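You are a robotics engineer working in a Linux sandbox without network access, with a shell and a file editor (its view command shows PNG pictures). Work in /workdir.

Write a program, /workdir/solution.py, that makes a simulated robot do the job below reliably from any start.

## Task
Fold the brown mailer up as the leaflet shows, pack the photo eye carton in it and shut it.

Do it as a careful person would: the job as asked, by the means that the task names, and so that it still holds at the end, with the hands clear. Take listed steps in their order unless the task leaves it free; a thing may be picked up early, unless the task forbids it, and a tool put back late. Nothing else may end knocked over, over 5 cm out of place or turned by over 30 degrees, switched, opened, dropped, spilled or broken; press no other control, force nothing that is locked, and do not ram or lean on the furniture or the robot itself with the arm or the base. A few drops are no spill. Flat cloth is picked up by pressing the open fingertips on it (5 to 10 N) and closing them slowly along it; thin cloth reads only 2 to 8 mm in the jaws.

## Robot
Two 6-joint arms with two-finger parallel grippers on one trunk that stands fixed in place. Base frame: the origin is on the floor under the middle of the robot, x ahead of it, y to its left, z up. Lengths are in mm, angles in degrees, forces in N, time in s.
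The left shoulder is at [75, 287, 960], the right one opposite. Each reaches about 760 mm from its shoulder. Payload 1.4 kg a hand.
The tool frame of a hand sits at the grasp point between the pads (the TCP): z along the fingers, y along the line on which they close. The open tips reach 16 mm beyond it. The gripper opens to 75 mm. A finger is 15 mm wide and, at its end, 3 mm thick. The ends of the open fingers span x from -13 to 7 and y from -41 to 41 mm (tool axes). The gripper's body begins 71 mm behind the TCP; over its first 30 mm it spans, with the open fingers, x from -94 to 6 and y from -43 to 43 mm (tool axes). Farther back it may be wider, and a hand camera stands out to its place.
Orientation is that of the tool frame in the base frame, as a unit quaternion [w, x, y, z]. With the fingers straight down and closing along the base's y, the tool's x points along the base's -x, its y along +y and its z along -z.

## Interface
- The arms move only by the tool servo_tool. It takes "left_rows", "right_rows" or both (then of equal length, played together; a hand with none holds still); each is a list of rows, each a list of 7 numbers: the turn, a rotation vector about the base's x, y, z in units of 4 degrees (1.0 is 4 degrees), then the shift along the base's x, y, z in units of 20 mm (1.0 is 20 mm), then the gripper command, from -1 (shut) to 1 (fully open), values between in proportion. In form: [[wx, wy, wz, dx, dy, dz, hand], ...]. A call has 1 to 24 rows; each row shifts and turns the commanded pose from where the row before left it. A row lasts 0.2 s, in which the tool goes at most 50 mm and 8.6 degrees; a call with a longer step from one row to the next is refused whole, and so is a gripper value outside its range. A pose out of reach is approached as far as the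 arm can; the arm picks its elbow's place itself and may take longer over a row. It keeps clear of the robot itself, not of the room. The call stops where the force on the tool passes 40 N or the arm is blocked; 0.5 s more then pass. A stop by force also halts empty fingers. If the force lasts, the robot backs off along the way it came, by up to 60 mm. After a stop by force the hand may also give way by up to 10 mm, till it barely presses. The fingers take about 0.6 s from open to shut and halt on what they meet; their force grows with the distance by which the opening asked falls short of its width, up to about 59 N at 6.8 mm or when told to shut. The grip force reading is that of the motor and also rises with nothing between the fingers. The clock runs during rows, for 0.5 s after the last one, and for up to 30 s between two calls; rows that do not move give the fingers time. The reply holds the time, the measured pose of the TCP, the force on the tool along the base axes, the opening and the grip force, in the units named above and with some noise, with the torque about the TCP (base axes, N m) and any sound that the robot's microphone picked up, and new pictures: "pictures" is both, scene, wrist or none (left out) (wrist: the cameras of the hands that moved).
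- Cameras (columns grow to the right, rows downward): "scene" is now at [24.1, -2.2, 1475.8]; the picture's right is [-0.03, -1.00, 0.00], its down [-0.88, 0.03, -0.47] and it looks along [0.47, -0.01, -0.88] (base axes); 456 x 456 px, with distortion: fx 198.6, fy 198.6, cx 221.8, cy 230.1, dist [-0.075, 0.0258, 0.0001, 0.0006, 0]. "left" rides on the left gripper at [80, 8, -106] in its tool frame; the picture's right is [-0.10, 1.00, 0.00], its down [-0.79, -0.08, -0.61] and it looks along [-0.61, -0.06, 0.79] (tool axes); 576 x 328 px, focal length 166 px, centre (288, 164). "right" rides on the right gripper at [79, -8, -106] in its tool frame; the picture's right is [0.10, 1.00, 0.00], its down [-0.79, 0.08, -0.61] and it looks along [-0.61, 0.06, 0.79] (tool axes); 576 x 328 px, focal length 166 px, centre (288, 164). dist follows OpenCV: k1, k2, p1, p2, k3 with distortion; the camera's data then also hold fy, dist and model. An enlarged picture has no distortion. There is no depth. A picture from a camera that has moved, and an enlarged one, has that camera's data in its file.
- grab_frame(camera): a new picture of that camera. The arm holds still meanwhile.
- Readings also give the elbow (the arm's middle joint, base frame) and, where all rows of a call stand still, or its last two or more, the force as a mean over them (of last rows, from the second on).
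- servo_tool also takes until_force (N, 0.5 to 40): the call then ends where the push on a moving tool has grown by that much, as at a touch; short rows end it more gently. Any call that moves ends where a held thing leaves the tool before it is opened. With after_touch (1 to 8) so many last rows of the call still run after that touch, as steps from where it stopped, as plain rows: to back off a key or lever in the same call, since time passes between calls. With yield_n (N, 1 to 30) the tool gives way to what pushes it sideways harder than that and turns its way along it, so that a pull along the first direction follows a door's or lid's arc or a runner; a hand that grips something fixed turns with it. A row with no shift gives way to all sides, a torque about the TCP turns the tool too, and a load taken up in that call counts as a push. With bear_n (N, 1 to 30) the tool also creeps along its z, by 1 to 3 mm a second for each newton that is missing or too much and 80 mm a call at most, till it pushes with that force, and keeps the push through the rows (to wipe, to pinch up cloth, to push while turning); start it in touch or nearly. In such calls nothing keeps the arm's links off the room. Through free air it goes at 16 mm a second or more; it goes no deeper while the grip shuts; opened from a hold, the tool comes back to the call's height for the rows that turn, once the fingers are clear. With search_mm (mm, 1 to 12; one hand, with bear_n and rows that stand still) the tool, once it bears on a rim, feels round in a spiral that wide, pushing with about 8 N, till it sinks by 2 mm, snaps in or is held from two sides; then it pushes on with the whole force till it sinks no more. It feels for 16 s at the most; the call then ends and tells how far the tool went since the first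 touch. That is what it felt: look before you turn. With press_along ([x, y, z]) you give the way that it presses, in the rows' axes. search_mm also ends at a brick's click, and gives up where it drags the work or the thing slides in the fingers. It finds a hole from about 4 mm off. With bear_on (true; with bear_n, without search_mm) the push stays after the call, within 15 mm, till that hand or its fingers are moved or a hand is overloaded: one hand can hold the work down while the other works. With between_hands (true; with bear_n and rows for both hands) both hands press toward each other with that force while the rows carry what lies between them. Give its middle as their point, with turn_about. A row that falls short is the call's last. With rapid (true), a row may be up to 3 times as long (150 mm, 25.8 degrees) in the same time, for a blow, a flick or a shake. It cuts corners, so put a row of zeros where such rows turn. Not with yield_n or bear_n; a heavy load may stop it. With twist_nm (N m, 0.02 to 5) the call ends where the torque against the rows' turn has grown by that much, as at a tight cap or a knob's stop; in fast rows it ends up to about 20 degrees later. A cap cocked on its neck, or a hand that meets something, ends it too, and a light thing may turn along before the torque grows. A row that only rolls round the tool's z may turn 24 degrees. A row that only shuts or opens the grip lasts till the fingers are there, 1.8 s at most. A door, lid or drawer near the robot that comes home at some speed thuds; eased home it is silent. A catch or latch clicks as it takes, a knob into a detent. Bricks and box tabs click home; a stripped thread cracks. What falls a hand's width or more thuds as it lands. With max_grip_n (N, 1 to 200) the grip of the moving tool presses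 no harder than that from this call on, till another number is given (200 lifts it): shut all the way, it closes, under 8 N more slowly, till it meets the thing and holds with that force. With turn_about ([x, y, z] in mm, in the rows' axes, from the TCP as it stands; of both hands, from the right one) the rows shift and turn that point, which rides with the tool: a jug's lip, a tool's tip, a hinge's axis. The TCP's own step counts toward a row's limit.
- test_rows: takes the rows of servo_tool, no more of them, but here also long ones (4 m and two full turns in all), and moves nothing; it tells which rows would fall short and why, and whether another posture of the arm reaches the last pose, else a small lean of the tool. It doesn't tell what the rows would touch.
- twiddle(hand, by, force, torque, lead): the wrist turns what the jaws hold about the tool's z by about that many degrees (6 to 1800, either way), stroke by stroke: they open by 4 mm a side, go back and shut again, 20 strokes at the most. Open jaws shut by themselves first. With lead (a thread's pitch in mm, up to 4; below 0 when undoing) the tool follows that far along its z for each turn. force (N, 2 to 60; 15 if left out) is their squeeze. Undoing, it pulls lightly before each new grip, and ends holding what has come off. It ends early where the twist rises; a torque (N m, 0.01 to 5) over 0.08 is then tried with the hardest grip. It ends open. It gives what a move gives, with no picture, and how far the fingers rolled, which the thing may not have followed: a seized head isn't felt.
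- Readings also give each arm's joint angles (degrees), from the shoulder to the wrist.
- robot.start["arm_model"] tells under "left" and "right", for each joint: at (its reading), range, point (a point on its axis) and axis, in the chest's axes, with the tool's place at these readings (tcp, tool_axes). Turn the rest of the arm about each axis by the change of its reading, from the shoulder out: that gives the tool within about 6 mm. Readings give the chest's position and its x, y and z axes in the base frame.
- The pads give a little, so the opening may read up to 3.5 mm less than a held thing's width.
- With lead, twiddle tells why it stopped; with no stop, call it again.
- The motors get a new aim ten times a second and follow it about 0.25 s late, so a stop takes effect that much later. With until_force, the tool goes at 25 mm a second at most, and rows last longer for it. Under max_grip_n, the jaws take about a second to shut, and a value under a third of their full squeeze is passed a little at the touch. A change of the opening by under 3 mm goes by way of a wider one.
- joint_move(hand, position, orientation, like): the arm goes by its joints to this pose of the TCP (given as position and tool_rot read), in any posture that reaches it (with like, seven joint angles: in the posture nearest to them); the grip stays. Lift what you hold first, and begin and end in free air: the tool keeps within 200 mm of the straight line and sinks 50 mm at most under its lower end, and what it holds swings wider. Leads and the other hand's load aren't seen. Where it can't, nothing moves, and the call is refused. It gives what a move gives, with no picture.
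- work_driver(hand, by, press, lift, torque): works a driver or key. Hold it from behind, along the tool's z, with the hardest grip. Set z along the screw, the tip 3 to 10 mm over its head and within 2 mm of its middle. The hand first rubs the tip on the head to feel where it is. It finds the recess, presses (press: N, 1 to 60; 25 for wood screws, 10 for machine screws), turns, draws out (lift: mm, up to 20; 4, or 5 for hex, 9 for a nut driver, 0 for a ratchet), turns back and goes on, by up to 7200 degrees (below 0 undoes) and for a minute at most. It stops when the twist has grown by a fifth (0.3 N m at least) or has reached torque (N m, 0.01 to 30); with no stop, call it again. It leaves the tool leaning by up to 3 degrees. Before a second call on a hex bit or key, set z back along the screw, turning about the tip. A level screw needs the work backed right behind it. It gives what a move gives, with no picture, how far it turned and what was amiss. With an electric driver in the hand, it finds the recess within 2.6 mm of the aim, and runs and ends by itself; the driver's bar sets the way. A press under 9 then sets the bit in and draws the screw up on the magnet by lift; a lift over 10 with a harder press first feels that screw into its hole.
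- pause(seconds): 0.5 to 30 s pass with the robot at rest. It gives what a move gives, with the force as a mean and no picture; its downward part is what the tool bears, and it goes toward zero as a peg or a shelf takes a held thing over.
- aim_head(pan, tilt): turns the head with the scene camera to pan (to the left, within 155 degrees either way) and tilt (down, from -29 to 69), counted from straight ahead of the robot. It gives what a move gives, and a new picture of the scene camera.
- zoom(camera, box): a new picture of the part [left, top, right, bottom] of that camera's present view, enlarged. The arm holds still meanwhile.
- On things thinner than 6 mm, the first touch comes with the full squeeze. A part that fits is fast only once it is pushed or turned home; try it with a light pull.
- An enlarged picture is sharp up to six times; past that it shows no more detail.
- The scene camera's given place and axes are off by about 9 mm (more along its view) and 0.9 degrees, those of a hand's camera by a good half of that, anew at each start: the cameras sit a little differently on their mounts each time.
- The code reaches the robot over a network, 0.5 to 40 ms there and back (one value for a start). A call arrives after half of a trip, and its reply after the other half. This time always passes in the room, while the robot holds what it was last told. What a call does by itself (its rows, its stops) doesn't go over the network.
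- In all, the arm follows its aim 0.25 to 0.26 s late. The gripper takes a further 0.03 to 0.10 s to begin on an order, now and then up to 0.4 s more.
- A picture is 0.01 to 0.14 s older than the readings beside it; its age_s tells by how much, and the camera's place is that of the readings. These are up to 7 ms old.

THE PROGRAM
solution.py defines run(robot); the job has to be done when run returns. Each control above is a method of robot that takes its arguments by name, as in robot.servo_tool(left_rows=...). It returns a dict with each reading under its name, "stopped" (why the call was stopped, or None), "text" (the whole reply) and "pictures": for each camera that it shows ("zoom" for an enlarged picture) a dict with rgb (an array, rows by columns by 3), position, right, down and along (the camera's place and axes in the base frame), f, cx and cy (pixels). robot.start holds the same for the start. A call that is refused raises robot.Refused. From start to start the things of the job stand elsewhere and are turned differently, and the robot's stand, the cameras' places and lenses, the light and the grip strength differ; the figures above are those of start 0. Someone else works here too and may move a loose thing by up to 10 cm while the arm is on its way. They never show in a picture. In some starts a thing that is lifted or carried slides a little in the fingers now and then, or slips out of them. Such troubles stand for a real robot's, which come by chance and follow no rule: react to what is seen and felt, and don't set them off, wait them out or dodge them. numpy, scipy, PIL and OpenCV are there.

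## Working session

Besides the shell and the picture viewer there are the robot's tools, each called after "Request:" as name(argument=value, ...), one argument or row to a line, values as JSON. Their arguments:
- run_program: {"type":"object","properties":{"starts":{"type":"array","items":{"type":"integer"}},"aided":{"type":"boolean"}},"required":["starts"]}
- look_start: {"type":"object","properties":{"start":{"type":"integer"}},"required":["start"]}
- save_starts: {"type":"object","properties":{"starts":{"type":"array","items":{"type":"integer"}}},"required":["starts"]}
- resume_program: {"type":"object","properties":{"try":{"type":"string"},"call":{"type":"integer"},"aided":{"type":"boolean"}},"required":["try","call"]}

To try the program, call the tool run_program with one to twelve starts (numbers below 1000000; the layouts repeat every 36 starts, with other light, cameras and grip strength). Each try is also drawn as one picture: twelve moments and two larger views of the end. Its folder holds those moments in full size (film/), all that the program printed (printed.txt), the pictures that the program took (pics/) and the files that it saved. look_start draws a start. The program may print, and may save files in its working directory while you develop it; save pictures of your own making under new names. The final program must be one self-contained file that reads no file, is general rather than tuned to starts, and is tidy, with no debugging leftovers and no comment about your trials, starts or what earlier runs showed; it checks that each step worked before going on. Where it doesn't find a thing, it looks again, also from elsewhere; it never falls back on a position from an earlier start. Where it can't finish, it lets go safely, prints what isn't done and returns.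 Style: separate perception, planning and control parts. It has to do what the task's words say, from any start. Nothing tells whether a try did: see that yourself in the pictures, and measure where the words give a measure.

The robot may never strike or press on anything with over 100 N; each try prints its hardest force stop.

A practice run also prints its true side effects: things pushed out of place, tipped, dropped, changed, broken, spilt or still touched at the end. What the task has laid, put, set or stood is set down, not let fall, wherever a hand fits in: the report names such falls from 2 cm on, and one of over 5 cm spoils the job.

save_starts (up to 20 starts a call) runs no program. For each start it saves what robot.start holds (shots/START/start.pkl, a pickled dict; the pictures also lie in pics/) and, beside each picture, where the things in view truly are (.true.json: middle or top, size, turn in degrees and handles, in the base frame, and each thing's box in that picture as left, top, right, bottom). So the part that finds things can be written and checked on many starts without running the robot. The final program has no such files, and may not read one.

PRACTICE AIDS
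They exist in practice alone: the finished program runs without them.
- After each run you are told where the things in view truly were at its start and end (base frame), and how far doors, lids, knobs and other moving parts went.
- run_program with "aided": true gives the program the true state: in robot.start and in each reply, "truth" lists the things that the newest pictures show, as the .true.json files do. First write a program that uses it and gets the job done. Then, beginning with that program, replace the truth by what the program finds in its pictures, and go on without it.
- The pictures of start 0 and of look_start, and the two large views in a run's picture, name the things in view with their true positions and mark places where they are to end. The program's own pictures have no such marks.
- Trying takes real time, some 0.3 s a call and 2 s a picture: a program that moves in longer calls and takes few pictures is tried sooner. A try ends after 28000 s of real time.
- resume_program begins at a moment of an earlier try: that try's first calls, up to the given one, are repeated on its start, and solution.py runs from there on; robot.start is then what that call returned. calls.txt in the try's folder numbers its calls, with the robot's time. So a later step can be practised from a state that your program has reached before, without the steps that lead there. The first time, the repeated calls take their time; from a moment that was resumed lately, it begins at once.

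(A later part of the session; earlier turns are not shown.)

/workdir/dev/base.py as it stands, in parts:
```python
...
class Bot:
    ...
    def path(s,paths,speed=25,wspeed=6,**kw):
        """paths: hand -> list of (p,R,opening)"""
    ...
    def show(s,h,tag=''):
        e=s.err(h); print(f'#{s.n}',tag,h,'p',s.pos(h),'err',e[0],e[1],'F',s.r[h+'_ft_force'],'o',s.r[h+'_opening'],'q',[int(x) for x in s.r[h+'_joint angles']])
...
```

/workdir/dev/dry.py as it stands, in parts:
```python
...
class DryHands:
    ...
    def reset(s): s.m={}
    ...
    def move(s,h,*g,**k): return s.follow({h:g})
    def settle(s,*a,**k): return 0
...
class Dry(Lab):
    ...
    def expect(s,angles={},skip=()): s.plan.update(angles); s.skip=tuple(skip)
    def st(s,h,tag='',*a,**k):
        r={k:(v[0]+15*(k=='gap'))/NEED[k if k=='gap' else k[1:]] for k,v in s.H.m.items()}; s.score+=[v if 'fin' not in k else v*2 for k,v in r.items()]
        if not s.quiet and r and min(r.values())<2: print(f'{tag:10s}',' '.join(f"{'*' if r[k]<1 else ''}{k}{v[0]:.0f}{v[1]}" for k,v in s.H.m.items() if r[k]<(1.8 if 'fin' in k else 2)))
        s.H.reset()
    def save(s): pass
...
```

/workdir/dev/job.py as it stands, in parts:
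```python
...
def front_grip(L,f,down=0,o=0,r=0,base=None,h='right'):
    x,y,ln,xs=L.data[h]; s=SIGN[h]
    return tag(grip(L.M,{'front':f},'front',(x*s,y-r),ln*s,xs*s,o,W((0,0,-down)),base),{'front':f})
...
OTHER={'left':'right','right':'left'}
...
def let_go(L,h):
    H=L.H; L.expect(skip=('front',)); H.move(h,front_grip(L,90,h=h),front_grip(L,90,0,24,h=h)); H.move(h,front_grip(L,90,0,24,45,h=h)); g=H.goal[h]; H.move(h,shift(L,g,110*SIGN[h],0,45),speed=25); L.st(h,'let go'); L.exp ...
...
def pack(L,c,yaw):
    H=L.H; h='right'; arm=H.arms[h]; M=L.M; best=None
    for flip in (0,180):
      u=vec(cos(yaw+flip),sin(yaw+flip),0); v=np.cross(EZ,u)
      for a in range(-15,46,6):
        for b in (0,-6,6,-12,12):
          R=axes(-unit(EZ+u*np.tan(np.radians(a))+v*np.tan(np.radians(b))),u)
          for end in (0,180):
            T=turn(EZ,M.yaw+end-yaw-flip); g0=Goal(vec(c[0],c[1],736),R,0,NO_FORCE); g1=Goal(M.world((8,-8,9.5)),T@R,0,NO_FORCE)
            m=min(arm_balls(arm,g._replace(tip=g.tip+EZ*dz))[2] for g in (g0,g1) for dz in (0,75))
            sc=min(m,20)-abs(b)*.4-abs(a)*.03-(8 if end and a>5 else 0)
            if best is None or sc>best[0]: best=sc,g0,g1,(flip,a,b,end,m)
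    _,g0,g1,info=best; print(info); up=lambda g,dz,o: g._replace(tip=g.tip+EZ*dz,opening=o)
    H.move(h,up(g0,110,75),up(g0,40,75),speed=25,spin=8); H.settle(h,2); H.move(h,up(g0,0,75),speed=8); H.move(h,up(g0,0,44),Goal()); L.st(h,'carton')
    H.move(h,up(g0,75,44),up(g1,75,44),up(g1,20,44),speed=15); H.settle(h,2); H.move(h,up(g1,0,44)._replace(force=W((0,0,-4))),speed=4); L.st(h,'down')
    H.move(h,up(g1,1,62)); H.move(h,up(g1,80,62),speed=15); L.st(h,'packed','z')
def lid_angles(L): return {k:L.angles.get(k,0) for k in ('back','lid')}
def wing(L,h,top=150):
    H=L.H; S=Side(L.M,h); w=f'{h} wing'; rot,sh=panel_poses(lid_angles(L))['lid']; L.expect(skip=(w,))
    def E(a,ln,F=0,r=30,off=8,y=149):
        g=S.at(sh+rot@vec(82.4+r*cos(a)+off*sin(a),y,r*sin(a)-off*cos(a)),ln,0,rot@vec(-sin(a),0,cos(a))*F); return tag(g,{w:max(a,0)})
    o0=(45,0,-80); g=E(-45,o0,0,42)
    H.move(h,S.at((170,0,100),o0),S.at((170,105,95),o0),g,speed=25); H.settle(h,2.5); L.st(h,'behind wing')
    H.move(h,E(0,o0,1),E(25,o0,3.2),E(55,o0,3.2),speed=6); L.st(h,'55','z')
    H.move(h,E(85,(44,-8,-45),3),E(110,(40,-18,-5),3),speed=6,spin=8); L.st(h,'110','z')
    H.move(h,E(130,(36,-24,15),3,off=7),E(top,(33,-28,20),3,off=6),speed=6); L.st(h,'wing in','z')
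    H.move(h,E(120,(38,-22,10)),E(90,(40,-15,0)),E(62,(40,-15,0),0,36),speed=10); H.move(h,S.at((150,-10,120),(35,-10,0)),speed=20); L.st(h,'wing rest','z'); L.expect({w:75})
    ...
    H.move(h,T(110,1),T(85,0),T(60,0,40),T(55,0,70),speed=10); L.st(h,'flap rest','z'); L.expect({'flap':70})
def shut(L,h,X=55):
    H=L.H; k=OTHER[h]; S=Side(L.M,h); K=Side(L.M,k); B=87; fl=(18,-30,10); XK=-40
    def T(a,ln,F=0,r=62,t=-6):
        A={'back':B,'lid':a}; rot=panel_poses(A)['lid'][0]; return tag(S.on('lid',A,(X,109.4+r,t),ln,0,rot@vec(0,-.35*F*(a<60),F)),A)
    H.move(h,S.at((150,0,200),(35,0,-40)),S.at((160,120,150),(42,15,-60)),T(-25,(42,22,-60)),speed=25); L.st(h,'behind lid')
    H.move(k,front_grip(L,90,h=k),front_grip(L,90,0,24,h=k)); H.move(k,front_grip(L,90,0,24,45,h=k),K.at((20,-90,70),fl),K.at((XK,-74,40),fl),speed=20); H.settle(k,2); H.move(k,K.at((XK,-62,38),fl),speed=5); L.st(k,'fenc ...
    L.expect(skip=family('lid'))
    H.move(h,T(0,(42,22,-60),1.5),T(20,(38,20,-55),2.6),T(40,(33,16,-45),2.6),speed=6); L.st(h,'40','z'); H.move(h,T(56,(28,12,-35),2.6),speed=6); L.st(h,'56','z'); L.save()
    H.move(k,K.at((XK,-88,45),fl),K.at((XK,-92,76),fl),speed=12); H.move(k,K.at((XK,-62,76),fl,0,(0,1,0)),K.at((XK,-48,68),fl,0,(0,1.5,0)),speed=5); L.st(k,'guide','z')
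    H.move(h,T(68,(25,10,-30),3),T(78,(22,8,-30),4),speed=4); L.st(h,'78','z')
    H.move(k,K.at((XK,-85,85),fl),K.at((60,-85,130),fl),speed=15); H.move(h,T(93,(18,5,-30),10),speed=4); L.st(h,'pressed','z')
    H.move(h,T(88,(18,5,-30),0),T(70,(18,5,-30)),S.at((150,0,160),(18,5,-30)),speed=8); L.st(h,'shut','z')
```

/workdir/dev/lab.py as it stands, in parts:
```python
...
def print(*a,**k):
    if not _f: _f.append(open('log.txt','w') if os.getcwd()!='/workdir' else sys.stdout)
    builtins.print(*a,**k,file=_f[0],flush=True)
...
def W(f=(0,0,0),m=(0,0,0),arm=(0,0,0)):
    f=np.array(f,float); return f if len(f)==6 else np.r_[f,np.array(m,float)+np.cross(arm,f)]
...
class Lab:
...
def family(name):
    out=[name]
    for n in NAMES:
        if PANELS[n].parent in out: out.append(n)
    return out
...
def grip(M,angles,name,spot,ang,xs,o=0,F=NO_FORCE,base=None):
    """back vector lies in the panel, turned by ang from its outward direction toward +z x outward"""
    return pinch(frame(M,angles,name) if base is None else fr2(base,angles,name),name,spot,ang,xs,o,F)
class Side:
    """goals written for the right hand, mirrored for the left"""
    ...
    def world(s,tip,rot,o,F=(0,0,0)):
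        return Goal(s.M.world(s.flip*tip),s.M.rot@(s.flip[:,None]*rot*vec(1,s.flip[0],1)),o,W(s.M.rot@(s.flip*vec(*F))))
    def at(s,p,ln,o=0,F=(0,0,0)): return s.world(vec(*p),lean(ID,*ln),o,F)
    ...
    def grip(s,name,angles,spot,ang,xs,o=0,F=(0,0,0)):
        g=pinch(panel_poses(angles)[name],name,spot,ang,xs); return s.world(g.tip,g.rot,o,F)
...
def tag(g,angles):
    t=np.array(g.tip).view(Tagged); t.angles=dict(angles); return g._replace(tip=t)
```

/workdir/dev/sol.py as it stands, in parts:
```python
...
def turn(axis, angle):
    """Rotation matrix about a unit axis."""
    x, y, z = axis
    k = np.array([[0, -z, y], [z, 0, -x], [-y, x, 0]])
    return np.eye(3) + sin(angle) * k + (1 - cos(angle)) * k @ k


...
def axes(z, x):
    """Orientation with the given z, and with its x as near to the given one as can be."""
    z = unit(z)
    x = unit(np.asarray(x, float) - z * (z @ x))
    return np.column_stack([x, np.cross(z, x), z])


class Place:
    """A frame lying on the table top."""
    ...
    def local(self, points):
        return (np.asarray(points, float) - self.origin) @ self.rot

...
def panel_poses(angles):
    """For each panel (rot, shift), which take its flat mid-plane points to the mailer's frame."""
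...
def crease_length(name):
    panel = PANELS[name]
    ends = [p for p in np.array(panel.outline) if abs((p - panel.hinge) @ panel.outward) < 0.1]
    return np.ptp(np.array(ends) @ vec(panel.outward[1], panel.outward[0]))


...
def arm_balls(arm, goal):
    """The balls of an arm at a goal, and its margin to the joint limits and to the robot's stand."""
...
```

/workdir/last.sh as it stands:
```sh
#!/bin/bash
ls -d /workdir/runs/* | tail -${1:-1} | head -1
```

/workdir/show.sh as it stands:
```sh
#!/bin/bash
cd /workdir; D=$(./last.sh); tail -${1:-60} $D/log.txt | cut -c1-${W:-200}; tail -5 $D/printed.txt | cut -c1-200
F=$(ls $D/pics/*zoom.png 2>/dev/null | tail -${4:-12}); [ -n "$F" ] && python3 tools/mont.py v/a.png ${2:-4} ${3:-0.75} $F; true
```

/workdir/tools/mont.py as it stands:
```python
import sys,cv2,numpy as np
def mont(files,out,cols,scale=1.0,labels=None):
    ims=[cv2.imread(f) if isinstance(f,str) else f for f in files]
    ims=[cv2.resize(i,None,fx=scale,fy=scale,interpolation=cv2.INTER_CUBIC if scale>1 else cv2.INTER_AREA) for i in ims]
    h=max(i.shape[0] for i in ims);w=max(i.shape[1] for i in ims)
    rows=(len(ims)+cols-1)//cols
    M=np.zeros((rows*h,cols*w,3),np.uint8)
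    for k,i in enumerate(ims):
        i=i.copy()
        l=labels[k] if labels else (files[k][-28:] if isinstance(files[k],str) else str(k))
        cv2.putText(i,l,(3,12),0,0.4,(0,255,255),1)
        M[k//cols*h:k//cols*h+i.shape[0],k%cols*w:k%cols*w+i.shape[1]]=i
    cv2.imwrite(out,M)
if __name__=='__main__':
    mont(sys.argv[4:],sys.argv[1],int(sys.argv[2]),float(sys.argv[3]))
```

View /workdir/v/a.png

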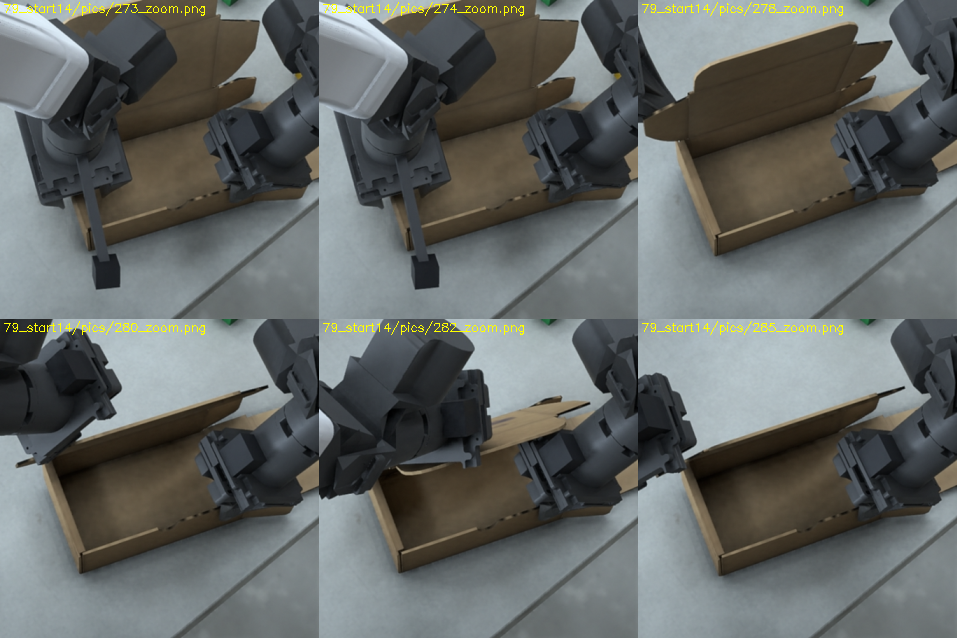

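```bash
cd /workdir && python3 - <<'E'
s=open('dev/job.py').read()
i=s.index('def wing(L,h'); j=s.index('def shut(L,h')
new='''def crease(L,h,name,top=80,ln=45,along=None):
    """pinch, turn, then straddle and squeeze; name is 'wing' or 'flap'"""
    H=L.H; S=Side(L.M,h); A=lid_angles(L); n='flap' if name=='flap' else 'right wing'; real=n if name=='flap' else f'{h} wing'; L.expect(skip=(real,))
    pn=PANELS[n]; out=vec(*pn.outward); ang=-ln if name=='flap' else 90-ln; along=along or (45 if name=='flap' else 178)
    spot=lambda r: pn.hinge+out*r+np.abs(out[::-1])*along
    rot,sh=panel_poses(A)['lid']; axis=L.M.rot@rot@vec(PANELS[real].outward[1],-PANELS[real].outward[0],0); ln_=crease_length(n)
    def G(a,o,back=0,m=0):
        g=S.grip(n,{**A,n:a},spot(27),ang,-1,o); return g._replace(tip=g.tip-g.rot[:,2]*back,force=W(m=axis*m*ln_))
    H.move(h,G(0,50,90),G(0,50,45),speed=25); H.settle(h,2); H.move(h,G(0,50),speed=10); H.move(h,G(0,0)); L.st(h,'held','z')
    H.move(h,G(15,0,0,1),G(30,0,0,.6),*[G(a,0,0,.45) for a in np.linspace(30,top,4)[1:]],speed=5,spin=4); L.st(h,'turned','z')
    a=top*.62; H.move(h,G((a+top)/2,0),G(a,0)); H.move(h,G(a,16),G(a,16,45),speed=12); L.st(h,'free','z'); L.expect({real:a})
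    def T(r,o,F=0,t=0):
        g=S.grip('lid',A,spot(r),-ln,-1,o); nn=L.M.rot@rot[:,2]; o3=L.M.rot@rot@vec(*PANELS[real].outward,0)
        return g._replace(tip=g.tip+nn*(o/2-6),force=W(-o3*F))
    H.move(h,T(62,34)._replace(tip=T(62,34).tip+EZ*15),T(48,34),speed=20); H.settle(h,2); L.st(h,'straddle'); L.expect(skip=(real,'lid'))
    H.move(h,T(15,36,1.5),T(0,40,2),T(-22,34,2),speed=6); L.st(h,'over','z')
    H.move(h,T(-26,20,1),T(-26,8),Goal(),speed=5); L.st(h,'squeezed','z')
    H.move(h,T(-26,24),T(-18,36),T(0,42),T(25,42),speed=6); H.move(h,T(62,34)._replace(tip=T(62,34).tip+EZ*15),speed=15); L.st(h,'rest','z'); L.expect({real:90})
'''
open('dev/job.py','w').write(s[:i]+new+s[j:])
E
cat > solution.py <<'E'
import sys; sys.path.insert(0,'/workdir/dev')
from job import *
def run(robot):
    L=Lab(robot,'076',230); H=L.H
    L.st('left','start','z',move=True); crease(L,'left','wing'); L.save()
E
cat > /tmp/t.py <<'E'
import sys; sys.path.insert(0,'/workdir/dev')
from dry import *
from job import *
A={'back':85,'front':90}; A.update({f'{h} {n}':90 for h in ['left'] for n in ('outer','top','inner','front ear','back ear')})
L=Dry(395,5,-67,153,A,step=20); L.data['right']=(62,-82,36,1); L.H.move('right',front_grip(L,90)); L.H.move('left',Side(L.M,'left').at((90,-6,90),(0,-17,-90),35)); L.H.reset()
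crease(L,'left','wing'); print('flap'); crease(L,'left','flap',65)
E
python3 /tmp/t.py
```

```text
held       lcard14flap
flap
```

```bash
cd /workdir && sed -i "s/crease(L,'left','wing'); L.save()/crease(L,'left','wing'); L.save(); crease(L,'left','flap',65); L.save()/" solution.py
```

```text
(no output)
```

Request:
resume_program(
  try="runs/076_start14",
  call=230,
  aided=true,
)

```text
start 14: the program ran to its end; ended at 371 s after 45 calls; force stops 0; side effects: mailer front is still touched; picture: runs/080_start14/film.png
truly, at the start (base frame, mm): brown mailer middle [382.0, 86.0, 731.0], turned -81.0 degrees; photo eye carton middle [549.0, -175.0, 743.0], turned 117.0 degrees; brown mailer inside top [386.0, 86.0, 733.0], turned -81.0 degrees; brown mailer left front ear middle [283.0, 185.0, 731.0], turned to -0.0 degrees (shut 90.0, open 0.0); brown mailer front wall middle [301.0, 72.0, 731.0], turned to 0.0 degrees (shut 90.0, open 0.0); brown mailer left outer wall middle [363.0, 204.0, 731.0], turned to -0.0 degrees (shut 90.0, open 0.0); brown mailer left wall top middle [358.0, 233.0, 731.0], turned to 0.0 degrees (shut 90.0, open 0.0); brown mailer left inner wall middle [353.0, 262.0, 731.0], turned to 0.0 degrees (shut 90.0, open 0.0); brown mailer left back ear middle [444.0, 212.0, 731.0], turned to 0.0 degrees (shut 90.0, open 0.0); brown mailer back wall middle [465.0, 99.0, 731.0], turned to -0.0 degrees (shut 90.0, open 0.0); brown mailer right front ear middle [321.0, -41.0, 731.0], turned to -0.0 degrees (shut 90.0, open 0.0); brown mailer right outer wall middle [402.0, -33.0, 731.0], turned to -0.0 degrees (shut 90.0, open 0.0); brown mailer left lid wing middle [529.0, 212.0, 731.0], turned to 0.0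 degrees (shut 90.0, open 0.0); brown mailer right wall top middle [407.0, -62.0, 731.0], turned to 0.0 degrees (shut 90.0, open 0.0); brown mailer right back ear middle [482.0, -14.0, 731.0], turned to 0.0 degrees (shut 90.0, open 0.0); brown mailer lid middle [545.0, 112.0, 731.0], turned to -0.0 degrees (shut 90.0, open 0.0)
truly, at the end (base frame, mm): brown mailer middle [391.0, 4.0, 731.0], turned -66.0 degrees; photo eye carton middle [555.0, -199.0, 743.0], turned 130.0 degrees; brown mailer inside top [395.0, 5.0, 733.0], turned -66.0 degrees; brown mailer right front ear middle [380.0, -126.0, 757.0], turned to -14.6 degrees (shut 90.0, open 0.0); brown mailer front wall middle [339.0, -19.0, 758.0], turned to 90.0 degrees (shut 90.0, open 0.0); brown mailer right outer wall middle [439.0, -106.0, 732.0], turned to 0.7 degrees (shut 90.0, open 0.0); brown mailer tuck flap middle [456.0, 32.0, 915.0], turned to 22.1 degrees (shut 90.0, open 0.0); brown mailer right wall top middle [451.0, -133.0, 732.0], turned to 0.7 degrees (shut 90.0, open 0.0); brown mailer right inner wall middle [463.0, -160.0, 733.0], turned to 0.8 degrees (shut 90.0, open 0.0); brown mailer right back ear middle [496.0, -75.0, 756.0], turned to -12.1 degrees (shut 90.0, open 0.0); brown mailer back wall middle [445.0, 28.0, 758.0], turned to 83.9 degrees (shut 90.0, open 0.0); brown mailer left lid wing middle [405.0, 117.0, 841.0], turned to 34.4 degrees (shut 90.0, open 0.0); brown mailer right lid wing middle [495.0, -61.0, 840.0], turned to 1.1 degrees (shut 90.0, open 0.0); brown mailer lid middle [454.0, 32.0, 839.0], turned to -1.4 degrees (shut 90.0, open 0.0); brown mailer left front ear middle [325.0, 73.0, 757.0], turned to 89.5 degrees (shut 90.0, open 0.0); brown mailer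 left inner wall middle [356.0, 83.0, 759.0], turned to 94.7 degrees (shut 90.0, open 0.0)
truly, parts that move: brown mailer left front ear turns from 90 (shut) to 0 (open) degrees: -0 at the start, -0 to 89.5 on the way, 89.5 at the end; brown mailer front wall turns from 90 (shut) to 0 (open) degrees: 0 at the start, 0 to 90.4 on the way, 90 at the end; brown mailer left outer wall turns from 90 (shut) to 0 (open) degrees: -0 at the start, -0 to 89.5 on the way, 89.5 at the end; brown mailer left wall top turns from 90 (shut) to 0 (open) degrees: 0 at the start, 0 to 84.5 on the way, 84.4 at the end; brown mailer left inner wall turns from 90 (shut) to 0 (open) degrees: 0 at the start, 0 to 94.7 on the way, 94.7 at the end; brown mailer left back ear turns from 90 (shut) to 0 (open) degrees: 0 at the start, 0 to 89.4 on the way, 89.4 at the end; brown mailer back wall turns from 90 (shut) to 0 (open) degrees: -0 at the start, -0 to 84.5 on the way, 83.9 at the end; brown mailer right front ear turns from 90 (shut) to 0 (open) degrees: -0 at the start, -14.7 to -0 on the way, -14.6 at the end
```

```bash
cd /workdir && rm -f v/a.png; W=250 ./show.sh 30 4 0.55 12 | sed -E 's/(Lo|Lt|Li|Ro|LF|RF|LB|RB)=-?[0-9]+ //g'
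```

```text
#231 start l [-84.7  -4.1  19.6] e [-2.  -0.2 -0.4] 0d o40 gap51 F [-4. -1.  0.] B=84 F=90 | dM [0. 0.] 0.0 t0
#237 held l [-112.3   66.1  119.5] e [-2.9 -0.7 -3.1] 1d o2 gap148 F [1. 2. 0.] B=84 F=90 lid=2 | dM [-0.1 -0.1] 0.1 t0
#239 turned l [-87.8  38.6 121.7] e [-0.7 -1.7 -2.9] 1d o2 gap82 F [-5. -1. -0.] B=84 Lw=79 F=90 lid=2 | dM [0.1 0.2] -0.3 t0
#242 free l [-118.6   25.8  160.2] e [1.9 1.2 2.5] 1d o16 gap143 F [3. 3. 0.] B=84 Lw=38 F=90 | dM [-0.7 -0.5] 0.3 t0
#247 straddle l [-131.4   57.2  124.5] e [-1.   1.4  1.1] 0d o34 gap162 F [-1. -1.  1.] 
#249 over l [-54.   57.6 127.4] e [6.4 1.7 4. ] 2d o34 gap98 F [-3. -4.  1.] B=84 Lw=38 F=90 | dM [-0.7 -0.5] 0.3 t0
#251 squeezed l [-54.3  67.  122.4] e [ 2.1 -1.8  0. ] 0d o8 gap102 F [-0. -2. -0.] B=84 Lw=34 F=90 | dM [-0.7 -0.5] 0.3 t0
#254 rest l [-145.2   56.9  138.8] e [-0.8  1.   0.4] 1d o34 gap176 F [ 3.  4. -1.] B=84 Lw=34 F=90 | dM [-0.7 -0.6] 0.4 t0
== saved 254
#260 held l [-48.   77.1 188. ] e [-3.  -0.3 -1.6] 1d o2 gap126 F [ 0.  2. -0.] B=84 Lw=34 F=90 | dM [-0.6 -0.3] 0.3 t0
#262 turned l [-46.9  51.2 175.8] e [-1.9 -0.2 -1. ] 1d o2 gap74 F [-2. -1.  4.] B=84 Lw=34 F=90 flap=64 | dM [0.3 0.5] 0.1 t0
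#265 free l [-76.6  42.7 212.6] e [0.2 1.1 1.1] 1d o16 gap132 F [ 4.  2. -0.] B=84 Lw=34 F=90 flap=30 | dM [0.2 0.3] 0.1 t0
#268 straddle l [-44.4  69.8 212.3] e [0.6 1.  0.7] 0d o34 gap131 F [4. 3. 1.] 
#270 over l [-54.3  55.5 130.1] e [ -9.3  -5.5 -12. ] 3d o34 gap98 F [-1.  0.  2.] B=84 Lw=34 F=90 flap=29 | dM [0.2 0.3] 0.1 t0
#272 squeezed l [-49.9  72.1 129.6] e [-4.9 -1.4 -7. ] 1d o8 gap105 F [-1. -1. -1.] B=84 Lw=34 F=90 lid=-4 flap=13 | dM [-0.   0.3] 0.2 t0
#275 rest l [-46.4  69.5 236.9] e [-1.4 -0.9 -3.7] 1d o34 gap146 F [-2. -3. -3.] B=84 Lw=34 F=90 flap=22 | dM [-0.   0.3] 0.2 t0
== saved 275
```

```bash
cd /workdir && python3 - <<'E'
s=open('dev/job.py').read()
i=s.index('    def T(r,o,F=0,t=0):'); j=s.index('def shut(L,h')
new='''    def T(a,F=0,rad=33,up=0,o=None):
        o=o or rad*sin(a)+6; g=S.grip('lid',A,spot(rad*cos(a)+(5 if name=='flap' else 10)+up),-ln,-1,o); nn=L.M.rot@rot[:,2]; o3=L.M.rot@rot@vec(*PANELS[real].outward,0)
        return g._replace(tip=g.tip+nn*(o/2-6),force=W((nn*cos(a)-o3*sin(a))*F))
    a0=top*.48-14; far=T(a0,up=25)
    H.move(h,far._replace(tip=far.tip+EZ*12),far,speed=20); H.settle(h,2); L.st(h,'straddle'); L.expect(skip=(real,'lid'))
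    H.move(h,T(a0),T(50,1),T(70,1.5),T(90,2),speed=6); L.st(h,'90','z'); H.move(h,T(110,2),T(130,2),T(150,2),speed=6); L.st(h,'over','z')
    H.move(h,T(165,1,o=8),Goal(),speed=5); L.st(h,'squeezed','z')
    H.move(h,T(150),T(130),T(110),T(90),T(70),speed=6); H.move(h,T(70,up=35),speed=15); L.st(h,'rest','z'); L.expect({real:90})
'''
open('dev/job.py','w').write(s[:i]+new+s[j:])
E
sed -i "s/crease(L,'left','wing');/crease(L,'left','wing',95);/; s/'flap',65/'flap',80/" solution.py
cat > /tmp/t.py <<'E'
import sys; sys.path.insert(0,'/workdir/dev')
from dry import *
from job import *
A={'back':85,'front':90}; A.update({f'{h} {n}':90 for h in HANDS for n in ('outer','top','inner','front ear','back ear')})
for h,p,x in (('left',(395,5,-67),62),('right',(390,100,-92),48),('right',(400,70,-115),48)):
    print('==',h,p); k=OTHER[h]
    L=Dry(*p,153,A,step=20); L.data[k]=(x,-82,36,1); L.H.move(k,front_grip(L,90,h=k)); L.H.move(h,Side(L.M,h).at((90,-6,90),(0,-17,-90),35)); L.H.reset()
    crease(L,h,'wing',95); print('flap'); crease(L,h,'flap',80)
E
python3 /tmp/t.py
```

```text
== left (395, 5, -67)
held       lcard14flap
flap
turned     *llim11j4 *lst10
== right (390, 100, -92)
held       rcard14flap
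flap
held       rlim22j4
turned     rlim19j4
straddle   rlim22j4
== right (400, 70, -115)
held       rcard14flap
flap
turned     rlim23j4 *rst14
```

Request:
resume_program(
  try="runs/076_start14",
  call=230,
  aided=true,
)

```text
start 14: the program ran to its end; ended at 375 s after 49 calls; force stops 0; side effects: mailer front is still touched; picture: runs/081_start14/film.png
truly, at the start (base frame, mm): brown mailer middle [382.0, 86.0, 731.0], turned -81.0 degrees; photo eye carton middle [549.0, -175.0, 743.0], turned 117.0 degrees; brown mailer inside top [386.0, 86.0, 733.0], turned -81.0 degrees; brown mailer left front ear middle [283.0, 185.0, 731.0], turned to -0.0 degrees (shut 90.0, open 0.0); brown mailer front wall middle [301.0, 72.0, 731.0], turned to 0.0 degrees (shut 90.0, open 0.0); brown mailer left outer wall middle [363.0, 204.0, 731.0], turned to -0.0 degrees (shut 90.0, open 0.0); brown mailer left wall top middle [358.0, 233.0, 731.0], turned to 0.0 degrees (shut 90.0, open 0.0); brown mailer left inner wall middle [353.0, 262.0, 731.0], turned to 0.0 degrees (shut 90.0, open 0.0); brown mailer left back ear middle [444.0, 212.0, 731.0], turned to 0.0 degrees (shut 90.0, open 0.0); brown mailer back wall middle [465.0, 99.0, 731.0], turned to -0.0 degrees (shut 90.0, open 0.0); brown mailer right front ear middle [321.0, -41.0, 731.0], turned to -0.0 degrees (shut 90.0, open 0.0); brown mailer right outer wall middle [402.0, -33.0, 731.0], turned to -0.0 degrees (shut 90.0, open 0.0); brown mailer left lid wing middle [529.0, 212.0, 731.0], turned to 0.0 degrees (shut 90.0, open 0.0); brown mailer right wall top middle [407.0, -62.0, 731.0], turned to 0.0 degrees (shut 90.0, open 0.0); brown mailer right back ear middle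 [482.0, -14.0, 731.0], turned to 0.0 degrees (shut 90.0, open 0.0); brown mailer lid middle [545.0, 112.0, 731.0], turned to -0.0 degrees (shut 90.0, open 0.0)
truly, at the end (base frame, mm): brown mailer middle [392.0, 3.0, 733.0], turned -66.0 degrees; photo eye carton middle [555.0, -199.0, 743.0], turned 130.0 degrees; brown mailer inside top [395.0, 5.0, 734.0], turned -66.0 degrees; brown mailer right front ear middle [380.0, -126.0, 757.0], turned to -14.6 degrees (shut 90.0, open 0.0); brown mailer front wall middle [340.0, -19.0, 758.0], turned to 91.4 degrees (shut 90.0, open 0.0); brown mailer right outer wall middle [440.0, -107.0, 733.0], turned to 0.7 degrees (shut 90.0, open 0.0); brown mailer tuck flap middle [420.0, 16.0, 914.0], turned to 36.8 degrees (shut 90.0, open 0.0); brown mailer right wall top middle [452.0, -134.0, 734.0], turned to 0.7 degrees (shut 90.0, open 0.0); brown mailer right back ear middle [493.0, -77.0, 760.0], turned to -12.1 degrees (shut 90.0, open 0.0); brown mailer right inner wall middle [464.0, -161.0, 735.0], turned to 0.8 degrees (shut 90.0, open 0.0); brown mailer left lid wing middle [386.0, 91.0, 842.0], turned to 88.0 degrees (shut 90.0, open 0.0); brown mailer lid middle [437.0, 23.0, 842.0], turned to 1.2 degrees (shut 90.0, open 0.0); brown mailer back wall middle [442.0, 26.0, 761.0], turned to 91.4 degrees (shut 90.0, open 0.0); brown mailer right lid wing middle [478.0, -69.0, 843.0], turned to 1.1 degrees (shut 90.0, open 0.0); brown mailer left front ear middle [326.0, 73.0, 757.0], turned to 89.5 degrees (shut 90.0, open 0.0); brown mailer left inner wall middle [356.0, 82.0, 761.0], turned to 95.0 degrees (shut 90.0, open 0.0)
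truly, parts that move: brown mailer left front ear turns from 90 (shut) to 0 (open) degrees: -0 at the start, -0 to 89.5 on the way, 89.5 at the end; brown mailer front wall turns from 90 (shut) to 0 (open) degrees: 0 at the start, 0 to 91.4 on the way, 91.4 at the end; brown mailer left outer wall turns from 90 (shut) to 0 (open) degrees: -0 at the start, -0 to 89.5 on the way, 89.5 at the end; brown mailer left wall top turns from 90 (shut) to 0 (open) degrees: 0 at the start, 0 to 84.5 on the way, 84.2 at the end; brown mailer left inner wall turns from 90 (shut) to 0 (open) degrees: 0 at the start, 0 to 95 on the way, 95 at the end; brown mailer left back ear turns from 90 (shut) to 0 (open) degrees: 0 at the start, 0 to 89.5 on the way, 89.5 at the end; brown mailer back wall turns from 90 (shut) to 0 (open) degrees: -0 at the start, -0 to 91.5 on the way, 91.4 at the end; brown mailer right front ear turns from 90 (shut) to 0 (open) degrees: -0 at the start, -14.7 to -0 on the way, -14.6 at the end
```

```bash
cd /workdir && rm -f v/a.png; W=250 ./show.sh 30 4 0.55 12 | sed -E 's/(Lo|Lt|Li|Ro|LF|RF|LB|RB)=-?[0-9]+ //g'
```

```text
#231 start l [-84.7  -4.1  19.6] e [-2.  -0.2 -0.4] 0d o40 gap51 F [-4. -1.  0.] B=84 F=90 | dM [0. 0.] 0.0 t0
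#237 held l [-112.9   66.2  119.4] e [-3.5 -0.7 -3.2] 1d o2 gap148 F [3. 5. 0.] B=84 F=90 lid=2 | dM [-0.7 -0.7] 0.4 t0
#240 turned l [-80.2  38.9 121.9] e [-0.2 -1.1 -2.7] 1d o2 gap65 F [-4. -0. -0.] B=84 Lw=94 F=90 lid=2 | dM [0.  0.2] -0.1 t0
#243 free l [-112.2   18.7  156.4] e [ 0.6 -0.4 -1.7] 1d o16 gap131 F [ 1.  1. -2.] B=84 Lw=46 F=90 | dM [-0.8 -0.9] 0.6 t1
#245 straddle l [-145.3   60.9  122.1] e [ 0.2 -0.3 -0.9] 1d o24 gap175 F [2. 3. 0.] 
#247 90 l [-92.2  55.4 122.6] e [ 0.2  2.  -1. ] 0d o39 gap126 F [-6. -3.  1.] B=84 Lw=86 F=90 | dM [-0.7 -0.7] 0.4 t0
#249 over l [-71.6  65.7 117.8] e [-7.7  4.1 -5.1] 2d o22 gap112 F [-6. -5. -0.] B=84 Lw=129 F=90 | dM [1.5 2.1] -1.4 t0
#251 squeezed l [-70.   70.2 117.2] e [-9.5  1.4 -5.2] 3d o8 gap113 F [-4. -3. -0.] B=84 Lw=164 F=90 | dM [1.6 2.3] -1.4 t0
#254 rest l [-141.2   54.8  121.7] e [-2.5  0.4 -1.8] 1d o37 gap169 F [ 3.  3. -0.] B=84 Lw=88 F=90 | dM [1.4 1.8] -0.9 t0
== saved 254
#260 held l [-45.7  77.9 186. ] e [-0.7  0.5 -3.6] 1d o2 gap124 F [ 4.  4. -0.] B=84 Lw=88 F=90 | dM [1.5 1.7] -0.8 t0
#262 turned l [-45.5  48.1 170.1] e [-0.5 -0.4 -0.3] 1d o2 gap60 F [-1.  0.  4.] B=84 Lw=88 F=90 lid=2 flap=77 | dM [1.5 1.7] -0.8 t0
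#265 free l [-75.6  35.5 205.1] e [ 1.2  1.3 -0.5] 1d o16 gap121 F [3. 2. 0.] B=84 Lw=88 F=90 flap=37 | dM [0.7 1. ] -0.3 t0
#270 straddle l [-44.2  76.5 222.1] e [ 0.8 -0.8 -0.7] 0d o20 gap140 F [-3. -4. -1.] 
#272 90 l [-48.   61.6 163.4] e [-3.   0.1 -5.8] 1d o39 gap107 F [-1.  1.  4.] B=92 Lw=88 F=90 lid=7 flap=37 | dM [0.7 1. ] -0.3 t0
#274 over l [-48.   82.5 144.4] e [-3.  15.9  4.6] 2d o22 gap116 F [-1.  0.  2.] B=90 Lw=88 F=90 flap=37 | dM [0.7 1. ] -0.3 t0
#276 squeezed l [-46.1  80.1 135.6] e [-1.1  6.7 -0.1] 2d o8 gap110 F [-2. -0.  1.] B=90 Lw=88 F=90 flap=37 | dM [0.7 1. ] -0.3 t0
#279 rest l [-45.1  71.7 215. ] e [-0.1  4.1 -0.1] 1d o36 gap134 F [ 0. -1. -2.] B=91 Lw=88 F=91 flap=37 | dM [0.6 0.7] 0.0 t1
== saved 279
```

```bash
cd /workdir && cat > /tmp/t2.py <<'E'
import sys; sys.path.insert(0,'/workdir/dev')
from dry import *
from job import *
A={'back':85}
for h,p in (('right',(390,100,-92)),('right',(420,70,-92)),('right',(420,70,-75)),('right',(420,70,-110)),('right',(450,90,-110)),('left',(395,5,-67)),('left',(430,30,-67))):
    arm=Arm(h,(60,-300*SIGN[h],960)); arm.errors=arm.errors*0; S=Side(Place(*p),h); print(h,p)
    for ln in (45,60,75,90,105):
        print('  ln',ln,' '.join('%4.0f/%-4.0f'%arm_balls(arm,S.grip('flap',{**A,'flap':a},(50,218.7+27),-ln,-1))[2:] for a in (0,30,60,90,110,130,150)))
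E
python3 /tmp/t2.py
```

```text
right (390, 100, -92)
  ln 45   37/102    67/126    46/85      2/35    -25/41    -39/30    -43/-2  
  ln 60   37/112    52/127    40/85     -2/57    -23/62    -35/42    -39/16  
  ln 75   27/114    37/122    27/97     -1/87    -16/78    -24/57    -28/38  
  ln 90   18/88     16/90     13/89     10/85      9/82      9/78      9/74  
  ln 105  -32/41    -53/33    -41/36      7/62      8/80     12/89     18/97  
right (420, 70, -92)
  ln 45   26/94     62/125    46/93      1/58    -25/65    -39/29    -43/-3  
  ln 60   34/106    47/125    42/102    -1/79    -22/72    -34/41    -39/14  
  ln 75   23/110    31/120    30/118     1/99    -14/77    -23/55    -28/35  
  ln 90   21/85     19/87     16/86     13/83     12/79     12/75     12/72  
  ln 105  -26/35    -45/23    -55/20      3/52      4/76      9/82     14/91  
right (420, 70, -75)
  ln 45  -20/52     45/115    40/125     5/91    -22/65    -36/26    -40/-7  
  ln 60   -4/46     33/112    38/119     8/98    -17/68    -31/34    -37/1   
  ln 75   13/65     16/105    19/110    13/92     -8/69    -22/43    -30/15  
  ln 90    5/67      5/70      5/71      5/68      5/65      5/61      5/56  
  ln 105  -29/4     -41/-2    -71/2     -82/5     -74/6     -53/12    -25/19  
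right (420, 70, -110)
  ln 45   56/118    64/130    45/87      3/29    -25/35    -41/29    -46/0   
  ln 60   47/124    51/126    36/62     -4/38    -25/42    -38/42    -43/19  
  ln 75   40/124    42/114    19/70     -7/58    -21/61    -30/58    -33/41  
  ln 90   10/98      8/98      5/96      2/92      1/88     -0/85     -0/81  
  ln 105  -42/52    -56/50    -24/59      8/78     20/92     24/101    30/109 
right (450, 90, -110)
  ln 45   48/108    74/124    54/89      9/54    -18/63    -33/28    -38/-3  
  ln 60   48/117    61/126    39/92      3/61    -17/72    -29/42    -34/18  
  ln 75   41/118    45/123    24/94     -0/84    -13/79    -21/58    -25/41  
  ln 90   16/91     14/92     11/91      9/87      7/83      7/80      7/76  
  ln 105  -42/48    -55/45    -23/53     15/71     22/84     26/94     31/101 
left (395, 5, -67)
  ln 45   53/129    48/135    28/68    -10/-4    -42/1     -57/24    -62/-1  
  ln 60   43/132    36/127    20/58    -19/1     -43/4     -55/24    -58/13  
  ln 75   34/131    28/77     12/35    -22/17    -39/20    -47/35    -49/34  
  ln 90   -0/105    -3/105    -6/103   -10/97    -11/93    -12/89    -12/86  
  ln 105  -43/51    -61/52    -32/62     -4/86     14/102    18/112    24/119 
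left (430, 30, -67)
  ln 45   51/125    53/134    30/85     -9/23    -40/28    -54/26    -58/-0  
  ln 60   39/129    42/129    24/58    -16/29    -39/33    -51/37    -55/15  
  ln 75   29/128    35/111    16/67    -17/48    -33/51    -41/53    -44/37  
  ln 90    5/102     2/102    -1/100    -4/95     -6/91     -6/88     -6/84  
  ln 105  -39/50    -57/47    -37/55      0/80     10/98     14/108    20/114 
```

```bash
cd /workdir && python3 - <<'E'
s=open('dev/job.py').read()
old=s[s.index("    a=top*.62; H.move(h,G((a+top)/2,0)"):s.index("    def T(a,F=0,rad=33")]
new='''    if name=='flap':
        g0=G(top,0); up=g0.rot[:,1]*np.sign(g0.rot[2,1]); d=lambda a: L.M.rot@rot@vec(0,cos(a),sin(a)); c=g0.tip-27*d(top)
        def U(a,o,F,rad=26): return Goal(c+rad*d(a)-d(a+90)*(1.5+3*(a>115))+5*d(top)-up*o/2,g0.rot,o,W(d(a+90)*F-d(a)*F*.2))
        H.move(h,U(top+5,12,2,22),U(100,24,2.5),U(118,32,3),U(136,34,3),speed=5); L.st(h,'pushed','z'); top=132
        H.move(h,U(115,34,1),U(95,30,0),U(75,30,0),speed=8); g=U(70,30,0); H.move(h,g._replace(tip=g.tip-g.rot[:,2]*45),speed=15); L.st(h,'free','z'); L.expect({real:68})
    else: a=top*.62; H.move(h,G((a+top)/2,0),G(a,0)); H.move(h,G(a,16),G(a,16,45),speed=12); L.st(h,'free','z'); L.expect({real:a})
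'''
s=s.replace(old,new).replace("T(a0),T(50,1),T(70,1.5),T(90,2),speed=6)","T(a0),T((a0+70)/2,1),T(70,1.5),T(90,2),speed=6)")
open('dev/job.py','w').write(s)
E
cat > solution.py <<'E'
import sys; sys.path.insert(0,'/workdir/dev')
from job import *
def run(robot):
    L=Lab(robot,'081',254); H=L.H
    crease(L,'left','flap',72,along=38); L.save()
E
sed -i "s/'flap',80/'flap',72,along=38/" /tmp/t.py; python3 /tmp/t.py; cat > sh2.sh <<'E'
#!/bin/bash
cd /workdir; rm -f v/a.png; W=250 ./show.sh ${1:-30} ${2:-4} ${3:-0.55} ${4:-12} | sed -E 's/(Lo|Lt|Li|Ro|Rt|Ri|LF|RF|LB|RB)=-?[0-9]+ //g'
E
chmod +x sh2.sh
```

```text
== left (395, 5, -67)
held       lcard14flap
flap
pushed     llim17j4 *lst9
free       llim16j3 *lst6
== right (390, 100, -92)
held       rcard14flap
flap
held       rlim22j4
free       rst33
== right (400, 70, -115)
held       rcard14flap
flap
pushed     *rst18
free       *rst17
```

Request:
resume_program(
  try="runs/081_start14",
  call=254,
  aided=true,
)

```text
start 14: the program ran to its end; ended at 377 s after 28 calls; force stops 0; side effects: mailer front is still touched; picture: runs/082_start14/film.png
truly, at the start (base frame, mm): brown mailer middle [382.0, 86.0, 731.0], turned -81.0 degrees; photo eye carton middle [549.0, -175.0, 743.0], turned 117.0 degrees; brown mailer inside top [386.0, 86.0, 733.0], turned -81.0 degrees; brown mailer left front ear middle [283.0, 185.0, 731.0], turned to -0.0 degrees (shut 90.0, open 0.0); brown mailer front wall middle [301.0, 72.0, 731.0], turned to 0.0 degrees (shut 90.0, open 0.0); brown mailer left outer wall middle [363.0, 204.0, 731.0], turned to -0.0 degrees (shut 90.0, open 0.0); brown mailer left wall top middle [358.0, 233.0, 731.0], turned to 0.0 degrees (shut 90.0, open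 0.0); brown mailer left inner wall middle [353.0, 262.0, 731.0], turned to 0.0 degrees (shut 90.0, open 0.0); brown mailer left back ear middle [444.0, 212.0, 731.0], turned to 0.0 degrees (shut 90.0, open 0.0); brown mailer back wall middle [465.0, 99.0, 731.0], turned to -0.0 degrees (shut 90.0, open 0.0); brown mailer right front ear middle [321.0, -41.0, 731.0], turned to -0.0 degrees (shut 90.0, open 0.0); brown mailer right outer wall middle [402.0, -33.0, 731.0], turned to -0.0 degrees (shut 90.0, open 0.0); brown mailer left lid wing middle [529.0, 212.0, 731.0], turned to 0.0 degrees (shut 90.0, open 0.0); brown mailer right wall top middle [407.0, -62.0, 731.0], turned to 0.0 degrees (shut 90.0, open 0.0); brown mailer right back ear middle [482.0, -14.0, 731.0], turned to 0.0 degrees (shut 90.0, open 0.0); brown mailer lid middle [545.0, 112.0, 731.0], turned to -0.0 degrees (shut 90.0, open 0.0)
truly, at the end (base frame, mm): brown mailer middle [392.0, 3.0, 733.0], turned -67.0 degrees; photo eye carton middle [555.0, -199.0, 743.0], turned 130.0 degrees; brown mailer inside top [396.0, 5.0, 734.0], turned -67.0 degrees; brown mailer right front ear middle [380.0, -126.0, 757.0], turned to -14.6 degrees (shut 90.0, open 0.0); brown mailer front wall middle [340.0, -20.0, 758.0], turned to 91.4 degrees (shut 90.0, open 0.0); brown mailer tuck flap middle [421.0, 15.0, 915.0], turned to 34.1 degrees (shut 90.0, open 0.0); brown mailer right outer wall middle [440.0, -107.0, 733.0], turned to 0.7 degrees (shut 90.0, open 0.0); brown mailer right wall top middle [452.0, -135.0, 734.0], turned to 0.7 degrees (shut 90.0, open 0.0); brown mailer right back ear middle [493.0, -78.0, 760.0], turned to -12.1 degrees (shut 90.0, open 0.0); brown mailer right inner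 wall middle [464.0, -161.0, 735.0], turned to 0.8 degrees (shut 90.0, open 0.0); brown mailer lid middle [438.0, 23.0, 842.0], turned to 1.6 degrees (shut 90.0, open 0.0); brown mailer left lid wing middle [387.0, 91.0, 842.0], turned to 87.9 degrees (shut 90.0, open 0.0); brown mailer back wall middle [443.0, 25.0, 761.0], turned to 91.4 degrees (shut 90.0, open 0.0); brown mailer right lid wing middle [478.0, -70.0, 843.0], turned to 1.1 degrees (shut 90.0, open 0.0); brown mailer left front ear middle [327.0, 73.0, 757.0], turned to 89.5 degrees (shut 90.0, open 0.0); brown mailer left inner wall middle [357.0, 82.0, 761.0], turned to 94.9 degrees (shut 90.0, open 0.0)
truly, parts that move: brown mailer left front ear turns from 90 (shut) to 0 (open) degrees: -0 at the start, -0 to 89.5 on the way, 89.5 at the end; brown mailer front wall turns from 90 (shut) to 0 (open) degrees: 0 at the start, 0 to 91.4 on the way, 91.4 at the end; brown mailer left outer wall turns from 90 (shut) to 0 (open) degrees: -0 at the start, -0 to 89.5 on the way, 89.5 at the end; brown mailer left wall top turns from 90 (shut) to 0 (open) degrees: 0 at the start, 0 to 84.5 on the way, 84.3 at the end; brown mailer left inner wall turns from 90 (shut) to 0 (open) degrees: 0 at the start, 0 to 94.9 on the way, 94.9 at the end; brown mailer left back ear turns from 90 (shut) to 0 (open) degrees: 0 at the start, 0 to 89.5 on the way, 89.5 at the end; brown mailer back wall turns from 90 (shut) to 0 (open) degrees: -0 at the start, -0 to 91.5 on the way, 91.4 at the end; brown mailer right front ear turns from 90 (shut) to 0 (open) degrees: -0 at the start, -14.7 to -0 on the way, -14.6 at the end
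```

```bash
cd /workdir && ./sh2.sh
```

```text
#262 held l [-39.1  75.8 185.8] e [-1.1 -1.6 -3.8] 1d o2 gap118 F [-3. -3.  0.] B=84 Lw=88 F=90 | dM [1.5 1.7] -0.8 t0
#264 turned l [-38.6  48.9 172.9] e [-0.6 -0.9 -0.9] 1d o2 gap63 F [-0. -0.  4.] B=84 Lw=88 F=90 lid=3 flap=69 | dM [1.5 1.7] -0.8 t0
#266 pushed l [-38.2  49.9 153.1] e [-0.2 10.  16.9] 4d o34 gap50 F [-2. -2.  7.] B=84 Lw=88 F=90 lid=6 flap=67 | dM [1.6 1.9] -0.6 t0
#269 free l [-65.5  13.9 176.3] e [4.3 1.3 4.1] 1d o30 gap87 F [ 3.  1. -1.] B=92 Lw=88 F=90 lid=6 flap=40 | dM [1.6 1.9] -0.6 t0
#273 straddle l [-38.4  69.6 214.9] e [-0.4 -1.  -0. ] 0d o31 gap129 F [-1. -2. -2.] 
#275 90 l [-41.7  62.8 163.2] e [-3.7  1.3 -6. ] 1d o39 gap103 F [-1.  1.  4.] B=92 Lw=88 F=90 lid=7 flap=34 | dM [1.6 1.9] -0.6 t0
#277 over l [-42.4  75.4 135.4] e [-4.4  8.8 -4.5] 1d o23 gap104 F [-0.  0.  0.] B=91 Lw=88 F=90 flap=34 | dM [1.6 1.9] -0.6 t0
#279 squeezed l [-38.5  77.1 136.4] e [-0.5  3.7  0.6] 2d o8 gap103 F [-2. -2. -0.] B=91 Lw=88 F=90 lid=2 flap=34 | dM [1.6 1.9] -0.6 t0
#282 rest l [-36.   70.4 214.9] e [ 2.   2.7 -0.2] 1d o37 gap128 F [ 1. -0. -2.] B=91 Lw=88 F=91 lid=2 flap=34 | dM [1.4 0.8] -0.4 t1
== saved 282
```

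```bash
cd /workdir && python3 - <<'E'
s=open('dev/job.py').read()
i=s.index("    def T(a,F=0,rad=33")
new='''    if not squeeze: return
    def T(a,F=0,rad=33,up=0,o=None):
        o=o or rad*sin(a)+6; g=S.grip('lid',A,spot(rad*cos(a)+(5 if name=='flap' else 10)+up),-ln,-1,o); nn=L.M.rot@rot[:,2]; o3=L.M.rot@rot@vec(*PANELS[real].outward,0)
        return g._replace(tip=g.tip+nn*(o/2-6),force=W((nn*cos(a)-o3*sin(a))*F))
    a0=top*.48-14; far=T(a0,up=25)
    H.move(h,far._replace(tip=far.tip+EZ*12),far,speed=20); H.settle(h,2); L.st(h,'straddle'); L.expect(skip=(real,'lid'))
    H.move(h,T(a0),T((a0+70)/2,1),T(70,1.5),T(90,2),speed=6); L.st(h,'90','z'); H.move(h,T(110,2),T(130,2),T(150,2),speed=6); L.st(h,'over','z')
    H.move(h,T(165,1,o=8),Goal(),speed=5); L.st(h,'squeezed','z')
    H.move(h,T(150),T(130),T(110),T(90),T(70),speed=6); H.move(h,T(70,up=35),speed=15); L.st(h,'rest','z'); L.expect({real:90})
def shut(L,h,X=25,ln=40):
    H=L.H; k=OTHER[h]; S=Side(L.M,h); A=lid_angles(L); B=88; a0=A['back']+A['lid']-B
    def T(a,th,tilt,F=0,r=29,o=None,up=0,gap=0):
        """lid angle a, flap angle th, tool leaning toward the front by tilt"""
        rot,sh=panel_poses({'back':B,'lid':a})['lid']; Rt=turn(EX,tilt); y=Rt@EY; c=sh+rot@vec(X,218.7,0)
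        front=c+rot@vec(0,r*cos(th)+1.5*sin(th),r*sin(th)-1.5*cos(th)); nn=rot[:,2]
        w=((front-c)@nn+1.5+gap)/(-y@nn); rear=front+y*w; o=o or w
        R=Rt@axes(-vec(sin(ln),0,cos(ln)),EX); tip=rear-y*o/2+Rt@vec(0,0,7*sin(ln)+up)
        return tag(S.world(tip,R,o,F*(nn-EZ*.5*(a<60))),{'lid':a+B-A['back'],'flap':th})
    L.expect(skip=family('lid'))
    H.move(h,T(a0,55,-5,r=33,up=45,gap=5),T(a0,55,-5,r=33,up=22,gap=5),speed=20); H.settle(h,2); L.st(h,'straddle')
    H.move(h,T(a0,60,-5,r=33,gap=4),T(a0,90,-5,1,r=33,gap=3),speed=6); L.st(h,'90','z'); H.move(h,T(a0+4,118,-5,1),T(a0+14,120,0,1.5),speed=5); L.st(h,'wedge','z'); L.save()
    let_go(L,k); L.expect(skip=family('lid'))
    H.move(h,T(25,120,5,1.5),T(38,120,13,1.5),speed=5); L.st(h,'38','z'); H.move(h,T(50,120,21,1.5),T(60,118,27,1.5),speed=5); L.st(h,'60','z')
    H.move(h,T(68,116,33,2,r=26),T(76,115,38,2,r=24),speed=4); L.st(h,'76','z'); L.save()
    g=T(76,115,38,r=24); rear=L.M.local(g.tip)*[SIGN[h],1,1]+turn(EX,38)@vec(0,g.opening/2,-7*sin(ln)); rot,sh=panel_poses({'back':B,'lid':76})['lid']; spot=(rear-sh)@rot
    def U(a,tilt,o,F,up=0):
        rot,sh=panel_poses({'back':B,'lid':a})['lid']; Rt=turn(EX,tilt)
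        return S.world(sh+rot@spot+Rt@vec(0,-o/2,7*sin(ln))+EZ*up,Rt@axes(-vec(sin(ln),0,cos(ln)),EX),o,(0,0,-F))
    H.move(h,U(77,20,g.opening+2,2),U(79,5,48,2),U(82,3,60,2),speed=4); L.st(h,'clear','z')
    H.move(h,U(94,3,60,8),Goal(),speed=4); L.st(h,'pressed','z'); H.move(h,U(92,3,60,0),U(90,3,60,0,15),speed=4); H.move(h,U(90,3,60,0,70),speed=20); L.st(h,'shut','z')
'''
s=s[:i]+new
s=s.replace("def crease(L,h,name,top=80,ln=45,along=None):","def crease(L,h,name,top=80,ln=45,along=None,squeeze=False):")
s=s.replace("sc=min(m,20)-abs(b)*.4-abs(a)*.03-(8 if end and a>5 else 0)","sc=min(m,20)-abs(b)*.4-abs(a)*.03-(80 if (g1.rot[:,0]@M.rot[:,0])<0 else 0)")
open('dev/job.py','w').write(s)
E
cat > /tmp/t.py <<'E'
import sys; sys.path.insert(0,'/workdir/dev')
from dry import *
from job import *
A={'back':85,'front':90,'left wing':88}; A.update({f'{h} {n}':90 for h in HANDS for n in ('outer','top','inner','front ear','back ear')})
for h,p,x in (('right',(390,100,-92),48),):
    print('==',h,p); k=OTHER[h]
    L=Dry(*p,153,A,step=20); L.data[k]=(x,-82,36,1); L.H.move(k,front_grip(L,90,h=k)); L.H.move(h,Side(L.M,h).at((90,-6,90),(0,-17,-90),35)); L.H.reset()
    pack(L,(555,-199),130); crease(L,h,'wing',110); print('flap'); crease(L,h,'flap',72,along=38); print('shut'); shut(L,h)
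E
python3 /tmp/t.py
```

```text
== right (390, 100, -92)
(0, 15, 0, 0, np.float64(23.619158050431853))
carton     rlim17j4 *rcard0flap *rfin1Rw
down       rlim24j4 *rcard-22flap *rfin-4lid *gap-43
packed     *rcard5flap *gap-44
held       rcard12flap *rfin2flap gap-1
flap
held       rlim22j4
free       rst33
shut
straddle   *rlim9far
90         rlim22far
let go     llim18j6
76         rst31
```

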